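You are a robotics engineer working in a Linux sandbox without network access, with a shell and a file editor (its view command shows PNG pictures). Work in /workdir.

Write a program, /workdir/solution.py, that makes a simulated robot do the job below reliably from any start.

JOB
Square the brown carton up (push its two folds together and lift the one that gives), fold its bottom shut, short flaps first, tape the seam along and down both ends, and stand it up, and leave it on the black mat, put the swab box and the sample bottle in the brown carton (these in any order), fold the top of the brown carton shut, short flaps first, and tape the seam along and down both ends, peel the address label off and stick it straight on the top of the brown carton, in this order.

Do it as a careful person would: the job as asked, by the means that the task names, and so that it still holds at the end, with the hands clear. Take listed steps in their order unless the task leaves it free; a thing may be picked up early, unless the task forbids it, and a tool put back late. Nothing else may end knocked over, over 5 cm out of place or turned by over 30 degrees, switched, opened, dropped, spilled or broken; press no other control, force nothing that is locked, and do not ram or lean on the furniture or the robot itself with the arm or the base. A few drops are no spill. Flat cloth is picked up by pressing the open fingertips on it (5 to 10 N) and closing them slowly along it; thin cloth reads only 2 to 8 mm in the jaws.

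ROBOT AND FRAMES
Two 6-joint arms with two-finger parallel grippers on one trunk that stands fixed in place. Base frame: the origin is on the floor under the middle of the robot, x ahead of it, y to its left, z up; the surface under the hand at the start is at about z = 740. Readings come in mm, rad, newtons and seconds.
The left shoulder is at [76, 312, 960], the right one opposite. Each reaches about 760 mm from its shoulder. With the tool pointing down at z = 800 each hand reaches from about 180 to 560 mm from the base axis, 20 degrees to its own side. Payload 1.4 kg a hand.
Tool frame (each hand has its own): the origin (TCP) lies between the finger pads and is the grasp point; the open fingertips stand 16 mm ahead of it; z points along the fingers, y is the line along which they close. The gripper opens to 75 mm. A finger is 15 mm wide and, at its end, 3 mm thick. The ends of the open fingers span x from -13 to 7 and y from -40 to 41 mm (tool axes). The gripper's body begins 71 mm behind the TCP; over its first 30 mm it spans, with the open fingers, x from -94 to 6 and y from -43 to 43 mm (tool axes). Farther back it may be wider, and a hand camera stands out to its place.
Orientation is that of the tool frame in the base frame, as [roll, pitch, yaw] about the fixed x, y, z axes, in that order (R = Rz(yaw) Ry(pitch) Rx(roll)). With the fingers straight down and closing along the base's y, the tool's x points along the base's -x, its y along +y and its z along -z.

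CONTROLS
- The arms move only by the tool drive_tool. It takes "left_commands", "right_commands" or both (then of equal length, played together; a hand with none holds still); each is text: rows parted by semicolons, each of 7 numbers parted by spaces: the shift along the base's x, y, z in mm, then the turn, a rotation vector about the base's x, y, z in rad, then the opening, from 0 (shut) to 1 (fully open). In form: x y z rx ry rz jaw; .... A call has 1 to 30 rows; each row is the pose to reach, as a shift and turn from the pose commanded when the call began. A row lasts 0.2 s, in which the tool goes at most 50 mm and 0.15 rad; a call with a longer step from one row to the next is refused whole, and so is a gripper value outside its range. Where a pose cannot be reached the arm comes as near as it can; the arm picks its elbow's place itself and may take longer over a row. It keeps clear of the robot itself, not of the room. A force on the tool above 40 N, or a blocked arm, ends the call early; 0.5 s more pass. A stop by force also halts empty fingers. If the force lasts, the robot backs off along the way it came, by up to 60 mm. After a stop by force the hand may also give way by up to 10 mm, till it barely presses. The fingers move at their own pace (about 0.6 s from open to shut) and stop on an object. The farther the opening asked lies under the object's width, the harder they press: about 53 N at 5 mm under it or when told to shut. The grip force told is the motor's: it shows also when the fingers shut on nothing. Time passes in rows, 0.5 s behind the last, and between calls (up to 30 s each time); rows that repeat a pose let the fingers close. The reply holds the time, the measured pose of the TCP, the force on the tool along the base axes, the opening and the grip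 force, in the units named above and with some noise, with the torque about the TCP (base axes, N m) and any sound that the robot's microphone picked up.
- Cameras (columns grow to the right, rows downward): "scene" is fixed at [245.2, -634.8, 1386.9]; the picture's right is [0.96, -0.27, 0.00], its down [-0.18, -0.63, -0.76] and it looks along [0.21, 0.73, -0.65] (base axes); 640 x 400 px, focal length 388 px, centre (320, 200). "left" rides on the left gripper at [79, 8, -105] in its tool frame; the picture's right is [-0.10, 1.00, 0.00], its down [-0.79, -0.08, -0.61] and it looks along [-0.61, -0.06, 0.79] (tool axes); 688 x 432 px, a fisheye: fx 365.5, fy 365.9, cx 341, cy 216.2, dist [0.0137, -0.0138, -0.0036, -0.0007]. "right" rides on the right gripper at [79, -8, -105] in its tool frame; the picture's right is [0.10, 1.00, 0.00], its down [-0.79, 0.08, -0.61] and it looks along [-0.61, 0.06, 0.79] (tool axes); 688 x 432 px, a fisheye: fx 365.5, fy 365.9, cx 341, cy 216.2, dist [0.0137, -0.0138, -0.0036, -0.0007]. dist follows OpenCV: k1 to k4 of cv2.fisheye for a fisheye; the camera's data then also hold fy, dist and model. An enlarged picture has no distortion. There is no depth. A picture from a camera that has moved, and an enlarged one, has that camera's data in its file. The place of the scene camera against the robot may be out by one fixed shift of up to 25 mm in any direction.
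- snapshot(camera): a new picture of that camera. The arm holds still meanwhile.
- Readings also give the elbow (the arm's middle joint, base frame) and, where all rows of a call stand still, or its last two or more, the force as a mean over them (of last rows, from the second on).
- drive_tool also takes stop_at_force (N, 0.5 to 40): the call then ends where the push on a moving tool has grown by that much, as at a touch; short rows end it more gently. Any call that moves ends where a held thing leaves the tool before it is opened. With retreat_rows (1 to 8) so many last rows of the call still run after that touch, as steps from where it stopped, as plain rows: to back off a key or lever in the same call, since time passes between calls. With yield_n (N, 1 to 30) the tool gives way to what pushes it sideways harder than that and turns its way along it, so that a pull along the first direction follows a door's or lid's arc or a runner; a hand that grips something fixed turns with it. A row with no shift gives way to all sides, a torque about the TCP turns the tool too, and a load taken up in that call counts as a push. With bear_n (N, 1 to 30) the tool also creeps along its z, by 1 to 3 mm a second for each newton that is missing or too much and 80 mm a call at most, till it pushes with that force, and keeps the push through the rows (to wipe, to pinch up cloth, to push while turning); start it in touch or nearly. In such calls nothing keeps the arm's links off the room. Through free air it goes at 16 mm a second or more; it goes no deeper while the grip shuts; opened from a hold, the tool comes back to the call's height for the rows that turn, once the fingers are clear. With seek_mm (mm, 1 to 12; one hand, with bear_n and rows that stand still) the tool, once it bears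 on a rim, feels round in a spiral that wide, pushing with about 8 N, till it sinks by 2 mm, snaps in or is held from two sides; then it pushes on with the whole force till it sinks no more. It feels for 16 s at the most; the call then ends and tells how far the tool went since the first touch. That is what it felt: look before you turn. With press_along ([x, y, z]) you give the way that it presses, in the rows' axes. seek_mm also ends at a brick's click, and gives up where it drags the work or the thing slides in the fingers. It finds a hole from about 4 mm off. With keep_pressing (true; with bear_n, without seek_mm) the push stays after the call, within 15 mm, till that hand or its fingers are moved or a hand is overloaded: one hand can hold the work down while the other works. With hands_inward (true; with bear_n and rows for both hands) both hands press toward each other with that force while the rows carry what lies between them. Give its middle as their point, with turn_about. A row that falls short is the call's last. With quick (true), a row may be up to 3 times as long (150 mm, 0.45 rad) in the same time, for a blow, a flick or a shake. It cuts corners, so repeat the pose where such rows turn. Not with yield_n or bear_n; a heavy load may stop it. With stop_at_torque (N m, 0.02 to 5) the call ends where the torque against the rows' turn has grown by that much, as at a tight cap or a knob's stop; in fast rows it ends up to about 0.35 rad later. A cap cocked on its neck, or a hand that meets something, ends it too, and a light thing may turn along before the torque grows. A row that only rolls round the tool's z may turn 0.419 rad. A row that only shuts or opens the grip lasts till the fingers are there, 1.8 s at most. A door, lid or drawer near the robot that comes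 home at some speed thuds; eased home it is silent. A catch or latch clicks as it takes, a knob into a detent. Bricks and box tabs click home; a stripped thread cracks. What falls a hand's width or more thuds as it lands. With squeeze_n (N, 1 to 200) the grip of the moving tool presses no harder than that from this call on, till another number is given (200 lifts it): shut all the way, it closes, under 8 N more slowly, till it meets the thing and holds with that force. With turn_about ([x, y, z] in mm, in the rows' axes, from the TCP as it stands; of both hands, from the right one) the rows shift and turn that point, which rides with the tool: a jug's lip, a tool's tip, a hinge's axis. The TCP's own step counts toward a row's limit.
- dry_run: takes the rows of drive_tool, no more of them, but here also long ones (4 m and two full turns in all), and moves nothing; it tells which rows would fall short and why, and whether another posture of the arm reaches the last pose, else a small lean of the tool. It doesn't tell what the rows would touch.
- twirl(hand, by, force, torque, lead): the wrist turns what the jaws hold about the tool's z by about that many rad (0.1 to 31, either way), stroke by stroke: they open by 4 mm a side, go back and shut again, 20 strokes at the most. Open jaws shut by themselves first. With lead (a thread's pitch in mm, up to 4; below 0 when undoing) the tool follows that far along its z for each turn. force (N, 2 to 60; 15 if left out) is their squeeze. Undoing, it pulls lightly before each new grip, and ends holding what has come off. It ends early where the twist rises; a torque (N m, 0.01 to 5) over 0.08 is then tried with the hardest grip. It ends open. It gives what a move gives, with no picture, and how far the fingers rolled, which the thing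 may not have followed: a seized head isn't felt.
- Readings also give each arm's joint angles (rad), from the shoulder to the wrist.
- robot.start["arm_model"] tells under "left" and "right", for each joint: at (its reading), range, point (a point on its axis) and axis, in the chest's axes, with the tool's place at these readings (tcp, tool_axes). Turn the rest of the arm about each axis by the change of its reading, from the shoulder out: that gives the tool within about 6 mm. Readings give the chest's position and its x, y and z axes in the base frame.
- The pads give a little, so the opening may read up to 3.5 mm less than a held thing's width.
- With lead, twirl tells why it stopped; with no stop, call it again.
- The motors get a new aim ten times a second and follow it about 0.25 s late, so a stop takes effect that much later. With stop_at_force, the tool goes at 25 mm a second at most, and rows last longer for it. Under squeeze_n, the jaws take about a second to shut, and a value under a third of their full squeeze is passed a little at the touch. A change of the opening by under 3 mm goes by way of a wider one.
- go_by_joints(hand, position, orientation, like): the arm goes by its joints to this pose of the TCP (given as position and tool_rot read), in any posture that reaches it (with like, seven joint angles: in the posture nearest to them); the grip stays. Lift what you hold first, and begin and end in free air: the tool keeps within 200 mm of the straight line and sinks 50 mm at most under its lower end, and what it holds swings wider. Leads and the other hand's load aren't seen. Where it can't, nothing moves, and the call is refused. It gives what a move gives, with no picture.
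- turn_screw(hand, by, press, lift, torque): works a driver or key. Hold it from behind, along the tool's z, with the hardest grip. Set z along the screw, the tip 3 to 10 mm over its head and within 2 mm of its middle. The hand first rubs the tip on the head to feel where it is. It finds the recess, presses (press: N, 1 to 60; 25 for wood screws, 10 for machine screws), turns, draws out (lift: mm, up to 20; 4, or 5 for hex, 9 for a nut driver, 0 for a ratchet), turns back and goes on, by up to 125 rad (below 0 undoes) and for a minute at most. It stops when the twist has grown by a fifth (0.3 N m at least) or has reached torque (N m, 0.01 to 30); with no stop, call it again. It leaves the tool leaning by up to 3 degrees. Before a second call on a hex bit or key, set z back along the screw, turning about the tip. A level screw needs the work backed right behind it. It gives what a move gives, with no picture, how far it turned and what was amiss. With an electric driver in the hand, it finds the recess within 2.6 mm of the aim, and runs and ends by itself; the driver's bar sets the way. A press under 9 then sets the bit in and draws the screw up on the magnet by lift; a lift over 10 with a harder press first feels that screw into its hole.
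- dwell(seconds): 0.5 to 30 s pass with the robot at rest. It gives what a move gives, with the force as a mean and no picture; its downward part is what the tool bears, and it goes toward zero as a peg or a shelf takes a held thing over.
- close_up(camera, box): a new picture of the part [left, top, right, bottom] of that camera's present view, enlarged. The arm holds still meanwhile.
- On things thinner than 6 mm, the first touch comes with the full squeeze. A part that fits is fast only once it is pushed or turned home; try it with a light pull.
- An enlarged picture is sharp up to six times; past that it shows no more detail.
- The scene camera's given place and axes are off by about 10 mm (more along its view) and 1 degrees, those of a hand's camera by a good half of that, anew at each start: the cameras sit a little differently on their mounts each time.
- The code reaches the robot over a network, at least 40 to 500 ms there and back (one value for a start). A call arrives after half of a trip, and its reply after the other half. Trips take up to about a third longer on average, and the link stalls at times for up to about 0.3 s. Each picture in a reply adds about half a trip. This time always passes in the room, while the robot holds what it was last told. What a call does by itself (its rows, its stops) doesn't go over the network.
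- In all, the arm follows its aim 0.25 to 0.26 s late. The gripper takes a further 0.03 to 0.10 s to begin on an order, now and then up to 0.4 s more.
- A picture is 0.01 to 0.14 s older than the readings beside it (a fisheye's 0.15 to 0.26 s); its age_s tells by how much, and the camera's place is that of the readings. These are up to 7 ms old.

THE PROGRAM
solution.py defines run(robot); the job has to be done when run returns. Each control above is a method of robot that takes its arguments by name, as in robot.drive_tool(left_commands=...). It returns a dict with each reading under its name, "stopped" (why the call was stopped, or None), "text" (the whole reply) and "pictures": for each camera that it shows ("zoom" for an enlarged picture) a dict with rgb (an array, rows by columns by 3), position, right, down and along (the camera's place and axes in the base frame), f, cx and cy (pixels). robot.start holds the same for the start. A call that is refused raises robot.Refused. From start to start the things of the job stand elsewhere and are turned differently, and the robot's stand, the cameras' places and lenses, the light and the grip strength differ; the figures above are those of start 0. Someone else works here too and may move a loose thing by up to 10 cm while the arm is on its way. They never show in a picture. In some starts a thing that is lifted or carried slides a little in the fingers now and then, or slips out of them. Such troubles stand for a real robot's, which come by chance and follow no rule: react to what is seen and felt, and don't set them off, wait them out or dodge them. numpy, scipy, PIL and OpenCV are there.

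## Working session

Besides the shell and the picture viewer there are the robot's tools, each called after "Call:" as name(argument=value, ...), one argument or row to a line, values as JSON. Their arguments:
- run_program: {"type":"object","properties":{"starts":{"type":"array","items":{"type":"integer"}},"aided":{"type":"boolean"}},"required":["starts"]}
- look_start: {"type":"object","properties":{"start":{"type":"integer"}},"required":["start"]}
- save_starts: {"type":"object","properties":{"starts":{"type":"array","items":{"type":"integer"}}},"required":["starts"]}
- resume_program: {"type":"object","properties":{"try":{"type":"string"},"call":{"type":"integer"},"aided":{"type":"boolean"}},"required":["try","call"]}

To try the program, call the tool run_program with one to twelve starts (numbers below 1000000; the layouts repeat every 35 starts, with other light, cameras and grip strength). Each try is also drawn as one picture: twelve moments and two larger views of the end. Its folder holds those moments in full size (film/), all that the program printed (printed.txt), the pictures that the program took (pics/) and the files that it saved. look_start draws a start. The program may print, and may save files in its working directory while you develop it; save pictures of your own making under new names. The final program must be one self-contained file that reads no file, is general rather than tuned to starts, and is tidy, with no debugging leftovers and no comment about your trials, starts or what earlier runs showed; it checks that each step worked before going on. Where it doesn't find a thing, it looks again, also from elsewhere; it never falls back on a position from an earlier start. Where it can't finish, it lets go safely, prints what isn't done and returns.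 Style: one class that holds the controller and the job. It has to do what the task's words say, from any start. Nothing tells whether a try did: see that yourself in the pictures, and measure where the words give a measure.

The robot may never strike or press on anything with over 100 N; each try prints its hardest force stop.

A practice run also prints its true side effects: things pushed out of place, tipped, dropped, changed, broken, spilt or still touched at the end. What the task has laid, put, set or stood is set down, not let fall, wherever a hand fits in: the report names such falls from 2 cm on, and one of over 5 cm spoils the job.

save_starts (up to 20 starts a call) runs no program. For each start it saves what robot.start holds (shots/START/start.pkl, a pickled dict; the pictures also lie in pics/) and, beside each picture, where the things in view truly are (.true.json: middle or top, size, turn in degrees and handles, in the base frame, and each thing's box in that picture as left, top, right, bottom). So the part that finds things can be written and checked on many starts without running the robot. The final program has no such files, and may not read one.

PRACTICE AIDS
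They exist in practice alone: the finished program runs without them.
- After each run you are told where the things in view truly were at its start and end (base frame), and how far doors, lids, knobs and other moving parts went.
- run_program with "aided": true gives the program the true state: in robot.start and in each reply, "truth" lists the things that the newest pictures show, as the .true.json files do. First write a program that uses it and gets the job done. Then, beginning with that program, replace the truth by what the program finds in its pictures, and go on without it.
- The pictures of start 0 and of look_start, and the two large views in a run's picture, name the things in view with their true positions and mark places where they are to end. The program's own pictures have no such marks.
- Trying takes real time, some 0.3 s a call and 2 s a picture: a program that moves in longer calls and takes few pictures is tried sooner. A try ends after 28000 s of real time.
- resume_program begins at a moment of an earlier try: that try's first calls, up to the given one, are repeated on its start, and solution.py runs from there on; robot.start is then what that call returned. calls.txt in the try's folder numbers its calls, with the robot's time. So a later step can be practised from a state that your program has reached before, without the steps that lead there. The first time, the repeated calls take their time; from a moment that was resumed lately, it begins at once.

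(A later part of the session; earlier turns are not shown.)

View /workdir/view/a.png

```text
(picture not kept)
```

```bash
cd /workdir; cat src/c_core.py
```

```text
class Packer:
    """The controller of both arms, and the job."""

    def __init__(self, robot):
        self.robot = robot
        self.rng = np.random.default_rng(0)
        self.arms = {hand: SimpleNamespace(side=side, fix=NO_FIX, jaw=1.0, weight=0.0, balance=ZERO, sag=0.0,
                                           held=None, cargo=np.zeros((0, 4)), colours=[], visited=[], apexes=None)
                     for hand, side in SIDES.items()}
        self.places = {}  # where each thing was last seen
        self.homes = {}  # where it was first picked up
        self.solids = {}  # what the arms keep clear of
        self.sightings = []  # edges of known outlines in pictures, for the calibration
        self.sighted_flat = None  # where the flat carton lay in them
        self.views = []  # the latest pictures of the carton
        self.sites = {}  # where the carton is taped, by the height of its seam
        self.stage = None  # where the gun lies between its uses
        self.seat = by_the_neck()  # how it sits in the fingers for taping
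        self.taped = None  # the height of the seam that has got its tape last
        self.read(robot.start)
        for hand, arm in self.arms.items():
            self.rest(hand)
            picture = robot.start["pictures"][hand]
            p, R = arm.sent
            axes = Rotation.from_matrix(np.c_[picture["right"], picture["down"], picture["along"]]).as_matrix()
            arm.mount = (picture["position"] - p) @ R, R.T @ axes
            lens = [[picture["f"], 0, picture["cx"]], [0, picture["fy"], picture["cy"]], [0, 0, 1]]
            pinhole = [[FOCAL, 0, MIDDLE[0]], [0, FOCAL, MIDDLE[1]], [0, 0, 1]]
            arm.lens = cv2.fisheye.initUndistortRectifyMap(
                np.array(lens), np.array(picture["dist"], float), np.eye(3), np.array(pinhole), (WIDTH, HEIGHT),
                cv2.CV_32FC1)

    # ------------------------------------------------------------------------- moving

    def call(self, control, **arguments):
        reply = getattr(self.robot, control)(**arguments)
        if "left_tool_rot" in reply:
            self.read(reply)
        return reply

    def read(self, reply):
        self.reply = {key: value for key, value in reply.items() if key != "pictures"}
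        for hand, arm in self.arms.items():
            R = Rotation.from_euler("xyz", reply[hand + "_tool_rot"]).as_matrix()
            arm.q = inverse(arm.side, NO_FIX, np.array(reply[hand + "_position"]), R)[0]
            arm.width = reply[hand + "_width"]

    def rest(self, hand):
        """Takes the arm's measured pose as the commanded one."""
        arm = self.arms[hand]
        pose = forward(arm.side, NO_FIX, arm.q)
        arm.sent, arm.ordered, arm.goal, arm.force, arm.bias = (pose.p, pose.R), arm.q, arm.q, ZERO, np.zeros(6)

    def pose(self, hand, q=None):
        arm = self.arms[hand]
        return forward(arm.side, arm.fix, arm.q if q is None else q)

    def where(self, hand, point=TIP):
        pose = self.pose(hand)
        return pose.p + pose.R @ point

    def joints(self, hand, target):
        arm = self.arms[hand]
        return inverse(arm.side, arm.fix, target.p - target.R @ target.point, target.R)

    def order(self, hand, q, force=ZERO, point=TIP):
        """What the soft joints must be told so as to stand at q, bear their load and press with that force."""
        arm, pose = self.arms[hand], self.pose(hand, q)
        torque = 0
        for push, spot in ((force, point), (arm.weight * Z, arm.balance)):
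            lever = (pose.p + pose.R @ spot)[..., None, :] - pose.origins
            torque = torque + (np.cross(pose.axes, lever) * push[..., None, :]).sum(-1)
        return np.clip(q + torque / STIFFNESS + arm.bias, LOWEST + 0.7, HIGHEST - 0.7)

    def drive(self, orders, jaws, hold=0, **options):
        """Plays lists of joint orders and openings, with rows between where a step would be too long."""
        marks = {hand: np.c_[np.vstack([self.arms[hand].ordered, q]), np.r_[self.arms[hand].jaw, jaws[hand]]]
                 for hand, q in orders.items()}
        counts = 1
        for hand, mark in marks.items():
            pose = forward(SIDES[hand], NO_FIX, np.linspace(mark[:-1, :6], mark[1:, :6], 9))
            turns = norm(spin_of((pose.R[1:] @ back(pose.R[:-1])).reshape(-1, 3, 3))).reshape(8, -1)
            steps = np.maximum(norm(np.diff(pose.p, axis=0)) / 44, turns / 7.8).max(0) * 8
            counts = np.maximum(counts, np.ceil(steps).astype(int))
        times = np.concatenate([k + np.arange(1, n + 1) / n for k, n in enumerate(counts)] + [[len(counts)] * hold])
        heard = ""
        while len(times):
            rows = {hand: vec(*(np.interp(times[:30], np.arange(len(mark)), column) for column in mark.T))
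                    for hand, mark in marks.items()}
            poses = {hand: forward(SIDES[hand], NO_FIX, row[:, :6]) for hand, row in rows.items()}
            turns = {hand: np.radians(spin_of(pose.R @ self.arms[hand].sent[1].T)) for hand, pose in poses.items()}
            count = min(np.argmax(np.r_[norm(turn) > 2.4, True]) for turn in turns.values())
            for hand, pose in poses.items():
                arm = self.arms[hand]
                table = np.c_[pose.p - arm.sent[0], turns[hand], rows[hand][:, 6]][:count]
                options[hand + "_commands"] = ";".join(" ".join("%.5f" % x for x in row) for row in table)
            reply = self.call("drive_tool", **options)
            for hand, pose in poses.items():
                arm = self.arms[hand]
                arm.sent = pose.p[count - 1], pose.R[count - 1]
                arm.ordered, arm.jaw = rows[hand][count - 1, :6], rows[hand][count - 1, 6]
            if reply["stopped"] or "out of reach" in reply["text"]:
                for hand in marks:
                    self.rest(hand)
                raise RuntimeError("a move was cut short: %s" % (reply["stopped"] or "out of reach"))
            heard += "".join(line for line in reply["text"].splitlines() if line.startswith("heard"))
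            times = times[count:]
        return heard

    def move(self, speed=30, hold=0, **ways):
        """Moves the hands in straight lines through their aims, at so many mm a row."""
        ways = {hand: way if isinstance(way, list) else [way] for hand, way in ways.items()}
        orders, jaws = {hand: [] for hand in ways}, {hand: [self.arms[hand].jaw] for hand in ways}
        state = {hand: (self.arms[hand].goal, self.arms[hand].force) for hand in ways}
        for leg in range(max(map(len, ways.values()))):
            spans, count = {}, 1
            for hand, way in ways.items():
                target, pose = way[min(leg, len(way) - 1)], self.pose(hand, state[hand][0])
                shift, turn = target.p - pose.p - pose.R @ target.point, spin_of(target.R @ pose.R.T)
                spans[hand] = target, shift, turn
                count = max(count, norm(shift) / speed, norm(turn) / 6, norm(target.force - state[hand][1]) / 6)
            to_go = np.linspace(1, 0, int(np.ceil(count)) + 1)[1:, None]
            for hand, (target, shift, turn) in spans.items():
                q, slack = self.joints(hand, aim(target.p - to_go * shift, spin(-to_go * turn) @ target.R,
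                                                 point=target.point))
                if slack.min() < -1:
                    raise RuntimeError("the %s hand cannot reach %s" % (hand, target.p.round()))
                force = target.force + to_go * (state[hand][1] - target.force)
                orders[hand] += list(self.order(hand, q, force, target.point))
                jaw = jaws[hand][-1] if target.jaw is None else target.jaw
                jaws[hand] += list(jaw + to_go[:, 0] * (jaws[hand][-1] - jaw))
                state[hand] = q[-1], target.force
        for hand in ways:
            self.arms[hand].goal, self.arms[hand].force = state[hand]
        return self.drive(orders, {hand: jaw[1:] for hand, jaw in jaws.items()}, hold)

    def lag(self, hand, point=TIP):
        """From where the point of the tool is to where it should be."""
        goal = self.pose(hand, self.arms[hand].goal)
        return goal.p + goal.R @ point - self.where(hand, point)

    def trim(self, hand, point=TIP, touching=None, gain=0.8):
        """Makes the next orders allow for the lag, except along the direction of a touch."""
        arm = self.arms[hand]
        if touching is None:
            arm.bias = arm.bias + gain * (arm.goal - arm.q)
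        else:
            lag, goal = self.lag(hand, point), self.pose(hand, arm.goal)
            lag = lag - touching * (lag @ touching)
            arm.bias = arm.bias + gain * (inverse(arm.side, arm.fix, goal.p + lag, goal.R)[0] - arm.goal)

    def reach(self, speed=20, within=1.5, **targets):
        """Moves through free air and corrects until the hands are there."""
        for _ in range(4):
            self.move(speed, 1, **targets)
            if all(norm(self.lag(hand, target.point)) < within for hand, target in targets.items()):
                return
            for hand in targets:
                self.trim(hand)

    def grip(self, hand, jaw, squeeze=200):
        """Only opens or shuts the fingers; gives the opening in mm."""
        def drive():
            self.drive({hand: [self.arms[hand].ordered]}, {hand: [jaw]}, 5 if jaw == 0 else 2, squeeze_n=squeeze)

        if not self.attempt(drive):
            drive()
        return self.arms[hand].width

    # ------------------------------------------------------------------------- planning

    def balls(self, hand, q=None, jaw=None, bare=False):
        """The balls that fill an arm and, unless bare, what it carries."""
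        arm = self.arms[hand]
        own = hand_balls(arm.jaw if jaw is None else jaw)
        return arm_balls(self.pose(hand, q), own if bare else np.vstack([arm.cargo, own]))

    def obstacles(self, ignore=()):
        return [box for name, boxes in self.solids.items() if name not in ignore for box in boxes]

    def room(self, hand, q, jaw=None, ignore=()):
        """The gap between the arm in these postures and the table, the things, itself and the other arm."""
        arm, (centres, radii) = self.arms[hand], self.balls(hand, q, jaw, "fingers" in ignore)
        gap = box_gap(centres[..., :-2, :], radii[:-2], [PLATFORM, *self.obstacles(ignore)])
        bulky = radii > (9 if "fingers" in ignore else 0)
        gap = np.minimum(gap, (centres[..., 2] - radii)[..., bulky].min(-1) - MAT_TOP)
        gap = np.minimum(gap, norm(centres[..., UPPER_ARM_BALLS, :] - centres[..., CAMERA_BALL, None, :]).min(-1) - 58)
        if "fingers" not in ignore:
            gap = np.minimum(gap, box_gap(centres[..., MOTOR_BALLS, :], 55, self.obstacles(ignore)))
            if arm.sag:
                sagged = centres[..., :len(arm.cargo), :] - arm.sag * norm(arm.cargo[:, :3])[:, None] * Z
                gap = np.minimum(gap, box_gap(sagged, arm.cargo[:, 3], self.obstacles(ignore)))
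        if "arm" not in ignore:
            side, other = SIDES[hand], OTHER[hand]
            gap = np.minimum(gap, ball_gap(centres, radii, *self.balls(other)) - 12)
            gap = np.minimum(gap, ball_gap(*link_balls(side, q), *link_balls(-side, self.arms[other].q)) - 32)
        return gap

    def route(self, hand, goal, jaw, hints, wide, leash):
        """Postures that lead to the goal, so wide of everything, by a lazy search of a random road map.

        The hand strays from the box between its start and its goal by no more than the leash.
        """
        arm = self.arms[hand]
        ends = np.array([arm.goal, goal])
        pose = self.pose(hand, ends)

        def room(q):
            stray = np.abs(self.pose(hand, q).p - pose.p.mean(0)) - np.ptp(pose.p, axis=0) / 2
            return np.minimum(self.room(hand, q, jaw), wide + leash - stray.max(-1))

        clear = [inverse(arm.side, arm.fix, pose.p + way * far, pose.R)
                 for way in (Z, -pose.R[..., 2], unit(Z - pose.R[..., 2])) for far in (30, 70, 120, 180)]
        between = np.linspace(*ends, 110) + self.rng.normal(size=(110, 6)) * (25, 0, 0, 0, 20, 15)
        between[:, 1:4] = self.rng.uniform((-50, 35, -25), (45, 125, 84), (110, 3))
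        near = np.linspace(*ends, 70) + self.rng.normal(size=(70, 6)) * 13 - (0, 10, 5, 0, 0, 0)
        nodes = np.vstack([q[slack > 3] for q, slack in clear] + [between, near, *hints])
        nodes = nodes.clip(LOWEST + (4, 4, 36, 4, 12, 4), HIGHEST - (4, 4, 4, 4, 12, 4))
        nodes = np.vstack([ends, nodes[room(nodes) > wide / 2]])
        start_gaps = room(ends)
        cost = cdist(nodes * SWEEP, nodes * SWEEP) + 60
        checked = set()
        for _ in range(500):
            distance, before = dijkstra(cost, indices=1, return_predecessors=True)
            if distance[0] > 1e5:
                break
            path = [0]
            while path[-1] != 1:
                path.append(before[path[-1]])
            for i, j in zip(path, path[1:]):
                if (i, j) not in checked:
                    q = np.linspace(nodes[i], nodes[j], int(cost[i, j] / 22))
                    needed = np.minimum(wide, (start_gaps - 2 + wide / 150 * cdist(q * SWEEP, ends * SWEEP)).min(1))
                    if (room(q) < needed).any():
                        cost[i, j] = cost[j, i] = np.inf
                        break
                    checked.add((i, j))
            else:
                return nodes[path[1:]]
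        return None

    def paced(self, hand, start, end, jaw):
        """Rows from one posture to another: short near both ends, near obstacles, and where the arm is stretched.

        A held thing is carried briskly, since its weight turns it in the fingers as time goes by.
        """
        length, shares = norm((end - start) * SWEEP), np.linspace(0, 1, 41)
        q = np.linspace(start, end, 41)
        paces = np.min([self.room(hand, q, jaw), 2 * q[:, 2] - 55, 22 + length * (0.5 - np.abs(shares - 0.5)) / 2], 0)
        paces = np.minimum(paces[1:], paces[:-1]).clip(170 if self.arms[hand].held else 18, 170)
        rows = np.r_[0, np.cumsum(length / 40 / paces)]
        shares = np.interp(np.linspace(0, rows[-1], 2 + int(rows[-1]))[1:], rows, shares)
        return start + shares[:, None] * (end - start)

    def travel(self, hand, goal, jaw=None, hints=(), hold=0):
        """Takes one arm round all obstacles to a posture or an aim."""
        arm = self.arms[hand]
        if isinstance(goal, SimpleNamespace):
            jaw, (goal, slack) = goal.jaw, self.joints(hand, goal)
            if slack < -1:
                raise RuntimeError("the %s hand cannot reach its next pose" % hand)
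        jaw = arm.jaw if jaw is None else jaw
        if arm.held and jaw > 0:
            raise RuntimeError("the %s hand is not free" % hand)
        opening = arm.width / 75 if arm.held else jaw
        leashed = [(38, 110), (30, 150), (22, 150)] if arm.held else []
        for wide, leash in leashed + [(wide, np.inf) for wide in (22, 22, 14, 8, 3)]:
            path = self.route(hand, goal, opening, hints, wide, leash)
            if path is not None:
                break
        else:
            raise RuntimeError("the %s hand finds no free way" % hand)
        marks = np.vstack([arm.goal, path])
        shutting = [arm.goal] * 3 * bool(jaw < arm.jaw - 0.3)
        path = np.vstack(shutting + [self.paced(hand, start, end, opening) for start, end in zip(marks, path)])
        arm.goal, arm.force, arm.bias = goal, ZERO, np.zeros(6)
        self.drive({hand: self.order(hand, path)}, {hand: [jaw] * len(path)}, hold)
        return marks

    def park(self, hand):
        """Draws the arm back to its own side, above the robot's platform."""
        posture = vec(10 * SIDES[hand], -22, 118, 74, 0, 0)
        if (self.arms[hand].goal != posture).any():
            self.travel(hand, posture)

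    def bring(self, **targets):
        """Takes both hands to their aims, one after the other."""
        for hand, other in (("left", "right"), ("right", "left")):
            if self.room(hand, self.joints(hand, targets[hand])[0], ignore=[*self.solids, "fingers"]) > 15:
                self.travel(hand, targets[hand])
                self.travel(other, targets[other])
                return
        self.park("right")
        self.travel("left", targets["left"])
        self.travel("right", targets["right"])

    def leeway(self, ways, ignore=(), other_arm=False, work=()):
        """For each variant of the hands' aims: the least of the room round the arms and thrice the joints' slack.

        The work is solids that only the fingers may come near.
        """
        worst = np.inf
        for hand, way in ways.items():
            for target in way:
                q, slack = self.joints(hand, target)
                room = self.room(hand, q, target.jaw, ["fingers", *ignore] + ["arm"] * (not other_arm))
                worst = np.minimum(worst, np.minimum(3 * slack - 10 * (slack < 0), room))
                if work:
                    centres, radii = self.balls(hand, q, target.jaw)
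                    worst = np.minimum(worst, box_gap(centres[..., radii > 8, :], radii[radii > 8], work))
        return worst

    def apart(self, aims):
        """The gap between the two arms at these aims."""
        left, right = (self.joints(hand, aims[hand])[0] for hand in SIDES)
        return np.minimum(paired_gap(*self.balls("left", left, 0), *self.balls("right", right, 0)),
                          paired_gap(*link_balls(1, left), *link_balls(-1, right)) - 20)

    def choose(self, leeway, liked, low, high, enough=25, thorough=False):
        """Of a plan's settings within bounds, those with enough leeway that lie nearest to the liked ones."""
        liked, low, high = (np.array(values, float) for values in (liked, low, high))

        def score(settings):
            inside = settings.clip(low, high)
            cost = (((settings - liked) / (high - low + 1e-6)) ** 2).sum(1)
            return np.minimum(leeway(*inside.T), enough) - 12 * cost

        effort = (1800, 10) if thorough else (500, 7)
        best = climb(score, (low + high) / 2, (high - low) / 2, self.rng, *effort)[0].clip(low, high)
        return best, float(leeway(*best[:, None])[0])

    # ------------------------------------------------------------------------- seeing

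    def eye(self, hand, q, fix=None):
        """The pose of a hand's camera."""
        arm = self.arms[hand]
        fix = arm.fix if fix is None else fix
        pose, (p, R) = forward(arm.side, fix, q), nudged(arm.mount, fix[12:])
        return pose.p + pose.R @ p, pose.R @ R

    def develop(self, hand, picture):
        """Redraws a picture without distortion, in colours taken against the table's, with the arms masked."""
        arm = self.arms[hand]
        rgb = cv2.remap(np.asarray(picture["rgb"], np.float32), *arm.lens, cv2.INTER_LINEAR, borderValue=(-999,) * 3)
        outside = rgb[..., 0] < 0
        rgb = np.maximum(rgb, 0)
        tone = np.log(cv2.GaussianBlur(rgb, (0, 0), 0.9) + 2)
        tones = np.stack([tone[..., 0] - tone[..., 1], tone[..., 1] - tone[..., 2], tone.mean(2)])
        own = np.zeros((HEIGHT, WIDTH), np.uint8)
        parts = [[(x, side * (arm.width / 2 + out), z) for z, ends, thick in sections for x in ends for out in (0, thick)]
                 for side in (1, -1)
                 for sections in (((17, (-6, 8), 3), (-10, (-25, 8), 7)), ((-10, (-25, 8), 7), (-58, (-60, 4), 27)))]
        for part in parts + [grid((-94, 6), (-50, 50), (-61, -63))]:
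            pixels = project(nudged(arm.mount, arm.fix[12:]), np.array(part, float))
            cv2.fillConvexPoly(own, cv2.convexHull(pixels.astype(np.int32)), 1)
        grey = np.median(tones[:, (own > 0) & ~outside][:, ::7], 1)
        few = tones[:, ~outside][:, ::23]
        pale = (np.abs(few[0] + few[1] - grey[0] - grey[1] - 0.08) < 0.13) & (few[2] > np.percentile(few[2], 72))
        if pale.mean() > 0.03:
            arm.colours.append(np.median(few[:, pale], 1))
        tones -= np.median(arm.colours or [grey + (0.02, 0.08, 1.2)], 0)[:, None, None]
        hidden = cv2.dilate(own | outside, np.ones((9, 9) if arm.apexes is not None else (27, 27), np.uint8))
        eye = self.eye(hand, arm.q)
        centres, radii = self.balls(OTHER[hand], bare=True)
        for pixel, centre, radius in zip(project(eye, centres), (centres - eye[0]) @ eye[1], radii):
            if centre[2] > 0.35 * norm(centre):
                size = FOCAL * (radius + 10) * norm(centre) / centre[2] ** 2
                cv2.circle(hidden, (int(pixel[0]), int(pixel[1])), int(size), 1, -1)
        return SimpleNamespace(hand=hand, q=arm.q, eye=eye, rgb=rgb.round().astype(np.uint8),
                               tones=tones.astype(np.float16), hidden=hidden > 0, sums={})

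    def register(self, view, names, reaches=(10, 5, 3), spread=(4, 1)):
        """Fits a picture's camera pose to the edges of the mat or the flat carton, and notes them."""
        change, spread = np.zeros(6), np.repeat(spread, 3)
        for reach in reaches:
            parts = []
            for name in names:
                points, normals, kind, noise = RIMS[name]
                place = self.places[name]
                found, planes = find_edges(view, nudged(view.eye, change), at(place, points),
                                           normals @ rz(place[2]).T, kind, reach)
                count = found.sum()
                parts.append((points[found], at(place, points[found]), planes[found], np.full(count, noise),
                              np.full(count, name == "flat")))
            points, spots, planes, noise, on_flat = (np.concatenate(column) for column in zip(*parts))
            if len(points) < 20:
                return False
            for _ in range(4):
                miss, slope = slopes(lambda x: misfit(nudged(view.eye, x), spots, planes) / noise, change)
                weighted = slope.T / (1 + (miss / (0.22 * reach)) ** 2)
                change = change - np.linalg.solve(weighted @ slope + np.diag(spread ** -2.0),
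                                                  weighted @ miss + change / spread ** 2)
        good = np.flatnonzero(np.abs(miss) < 0.9)
        if len(good) < max(20, 0.6 * len(miss)):
            return False
        view.eye = nudged(view.eye, change)
        keep = self.rng.permutation(good)[:48]
        play = slope[keep] * PLAY
        whiten = np.linalg.inv(np.linalg.cholesky(np.eye(len(keep)) + play @ play.T)) / noise[keep]
        self.sightings.append(SimpleNamespace(hand=view.hand, q=view.q, points=points[keep], planes=planes[keep],
                                              on_flat=on_flat[keep], whiten=whiten))
        return True

    def calibrate(self, flat_place):
        """Fits both arms' fixes and the mat's place to all sightings; gives the place of the sighted flat carton."""
        hands = list(self.arms)
        groups = [[s for s in self.sightings if s.hand == hand] for hand in hands]
        sizes = [len(s.points) for group in groups for s in group]

        def misses(x):
            parts, tips = [], []
            for hand, group, fix in zip(hands, groups, x[:36].reshape(2, 18)):
                if group:
                    eyes = zip(*self.eye(hand, np.array([s.q for s in group]), fix))
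                    on_mat, on_flat = (rz(x[k + 2]).T for k in (36, 39))
                    for s, (p, R) in zip(group, eyes):
                        spots = np.where(s.on_flat[:, None], s.points @ on_flat + (x[39], x[40], 0),
                                         s.points @ on_mat + (x[36], x[37], 0))
                        parts.append(s.whiten @ (FOCAL * (unit((spots - p) @ R) * s.planes).sum(1)))
                arm = self.arms[hand]
                if arm.apexes is not None:
                    tips.append((project(nudged(arm.mount, fix[12:]), APEXES) - arm.apexes).ravel())
            return np.concatenate(parts + tips + [x[:36] / np.tile(FIX_SPREAD, 2), [x[38] / 2]])

        x = np.r_[self.arms["left"].fix, self.arms["right"].fix, self.places["mat"], flat_place]
        for _ in range(4):
            miss, slope = slopes(misses, x)
            errors = np.array([(part ** 2).sum() for part in np.split(miss, np.cumsum(sizes))[:-1]])
            weights = np.ones(len(miss))
            weights[:sum(sizes)] = np.repeat(1 / (1 + errors / max(30, 3 * np.median(errors))), sizes)
            weighted = slope.T * weights
            step = np.linalg.solve(weighted @ slope + 1e-6 * np.eye(len(x)), weighted @ miss)
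            x = x - step
            if np.abs(step).max() < 0.3:
                break
        self.arms["left"].fix, self.arms["right"].fix, self.places["mat"] = x[:18], x[18:36], x[36:39]
        return x[39:]

    def snap(self, hand):
        return self.develop(hand, self.call("snapshot", camera=hand)["pictures"][hand])

    def vantage(self, hand, target, distance, steep, inward, novelty):
        """A posture from which the camera has a free sight of the target, not far off and not used before."""
        arm, count = self.arms[hand], 4000
        facing = rz(-arm.side * self.rng.uniform(*inward, count)) @ ry(self.rng.uniform(*steep, count) - 90) @ DOWN
        eyes = target - facing[..., 2] * self.rng.uniform(*distance, (count, 1))
        R = facing @ rz(self.rng.uniform(-180, 180, count)) @ ry(22)
        q, slack = inverse(arm.side, arm.fix, eyes - R @ arm.mount[0], R)
        usable = (slack > 6) & (np.abs(q[:, 4]) < 65)
        q, eyes = q[usable], eyes[usable]
        cost = norm((q - arm.q) * SWEEP)
        if arm.visited:
            cost -= novelty * cdist(q, arm.visited).min(1).clip(0, 60)
        others, sizes = self.balls(OTHER[hand], bare=True)
        screens = [box for box in self.obstacles() if box_gap(target[None], 25, [box]) > 0]
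        for batch in np.array_split(np.argsort(cost), 1 + len(cost) // 50):
            sight = np.linspace(eyes[batch], np.broadcast_to(target, (len(batch), 3)), 12, axis=1)[:, :-1]
            free = (self.room(hand, q[batch], 1) > 30) & (ball_gap(sight, np.linspace(20, 90, 11), others, sizes) > 0)
            free &= box_gap(sight, 15, screens) > 0
            if free.any():
                arm.visited.append(q[batch[free.argmax()]])
                return arm.visited[-1]
        return None

    def peer(self, hand, target, distance=(290, 400), steep=(50, 88), inward=(-180, 180), novelty=6):
        """Goes where the target can be seen and takes a picture; inward is the heading toward the other arm's side."""
        for ease in (0, 0, 0.3, 1, 2):
            goal = self.vantage(hand, target, distance + vec(0, 80 * ease), (steep + ease * vec(-10, 12)).clip(30, 88),
                                inward + ease * vec(-40, 40), novelty)
            if goal is not None:
                self.travel(hand, goal, 1, hold=1)
                return self.snap(hand)
            self.park(OTHER[hand])
        raise RuntimeError("the %s camera finds no free view" % hand)

    def look(self, hand, target, **options):
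        """A picture of the target whose camera pose is fitted to the mat, which also refines the calibration."""
        view = self.peer(hand, target, **options)
        if self.register(view, ["mat"]):
            self.sighted_flat = self.calibrate(self.sighted_flat)
        return view

    def fit(self, views, shape, near, spread, first=1200, likely=lambda places: 1):
        """The place near another where a shape fits the pictures best, and its score."""
        best = climb(lambda places: match(views, shape, places) * likely(places), np.asarray(near, float), spread,
                     self.rng, first)
        for view in views:
            view.sums.clear()
        return best

    def note(self, name, place, corners=None):
        """Remembers where a thing is, also as an obstacle."""
        self.places[name] = place
        self.solids[name] = [solid(place, part) for part in (BULK[name] if corners is None else [corners])]

    def find_apexes(self, hand, views):
        """Finds the open fingertips in the pictures: they are what stays dark in all."""
        arm = self.arms[hand]
        light = np.max([np.tensordot(vec(2, 2, 1), view.tones, 1) for view in views], 0)
        apexes = []
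        for column, row in project(arm.mount, APEXES).astype(int):
            patch = cv2.resize(light[row - 30:row + 50, column - 40:column + 40], None, fx=4, fy=4)
            dark = np.percentile(patch[240:], 15)
            parts = cv2.connectedComponents((patch < dark + 0.55).astype(np.uint8))[1]
            rows, columns = np.nonzero(parts == np.bincount(parts[-1], minlength=2)[1:].argmax() + 1)
            if not len(rows) or rows.min() < 8 or (rows < rows.min() + 40).sum() > 2000:
                return
            apexes.append((column - 40.4 + columns[rows < rows.min() + 6].mean() / 4, row - 30.4 + rows.min() / 4))
        if (np.abs(np.diff(apexes - project(arm.mount, APEXES), axis=0)) < (20, 7)).all():
            arm.apexes = np.array(apexes)
```

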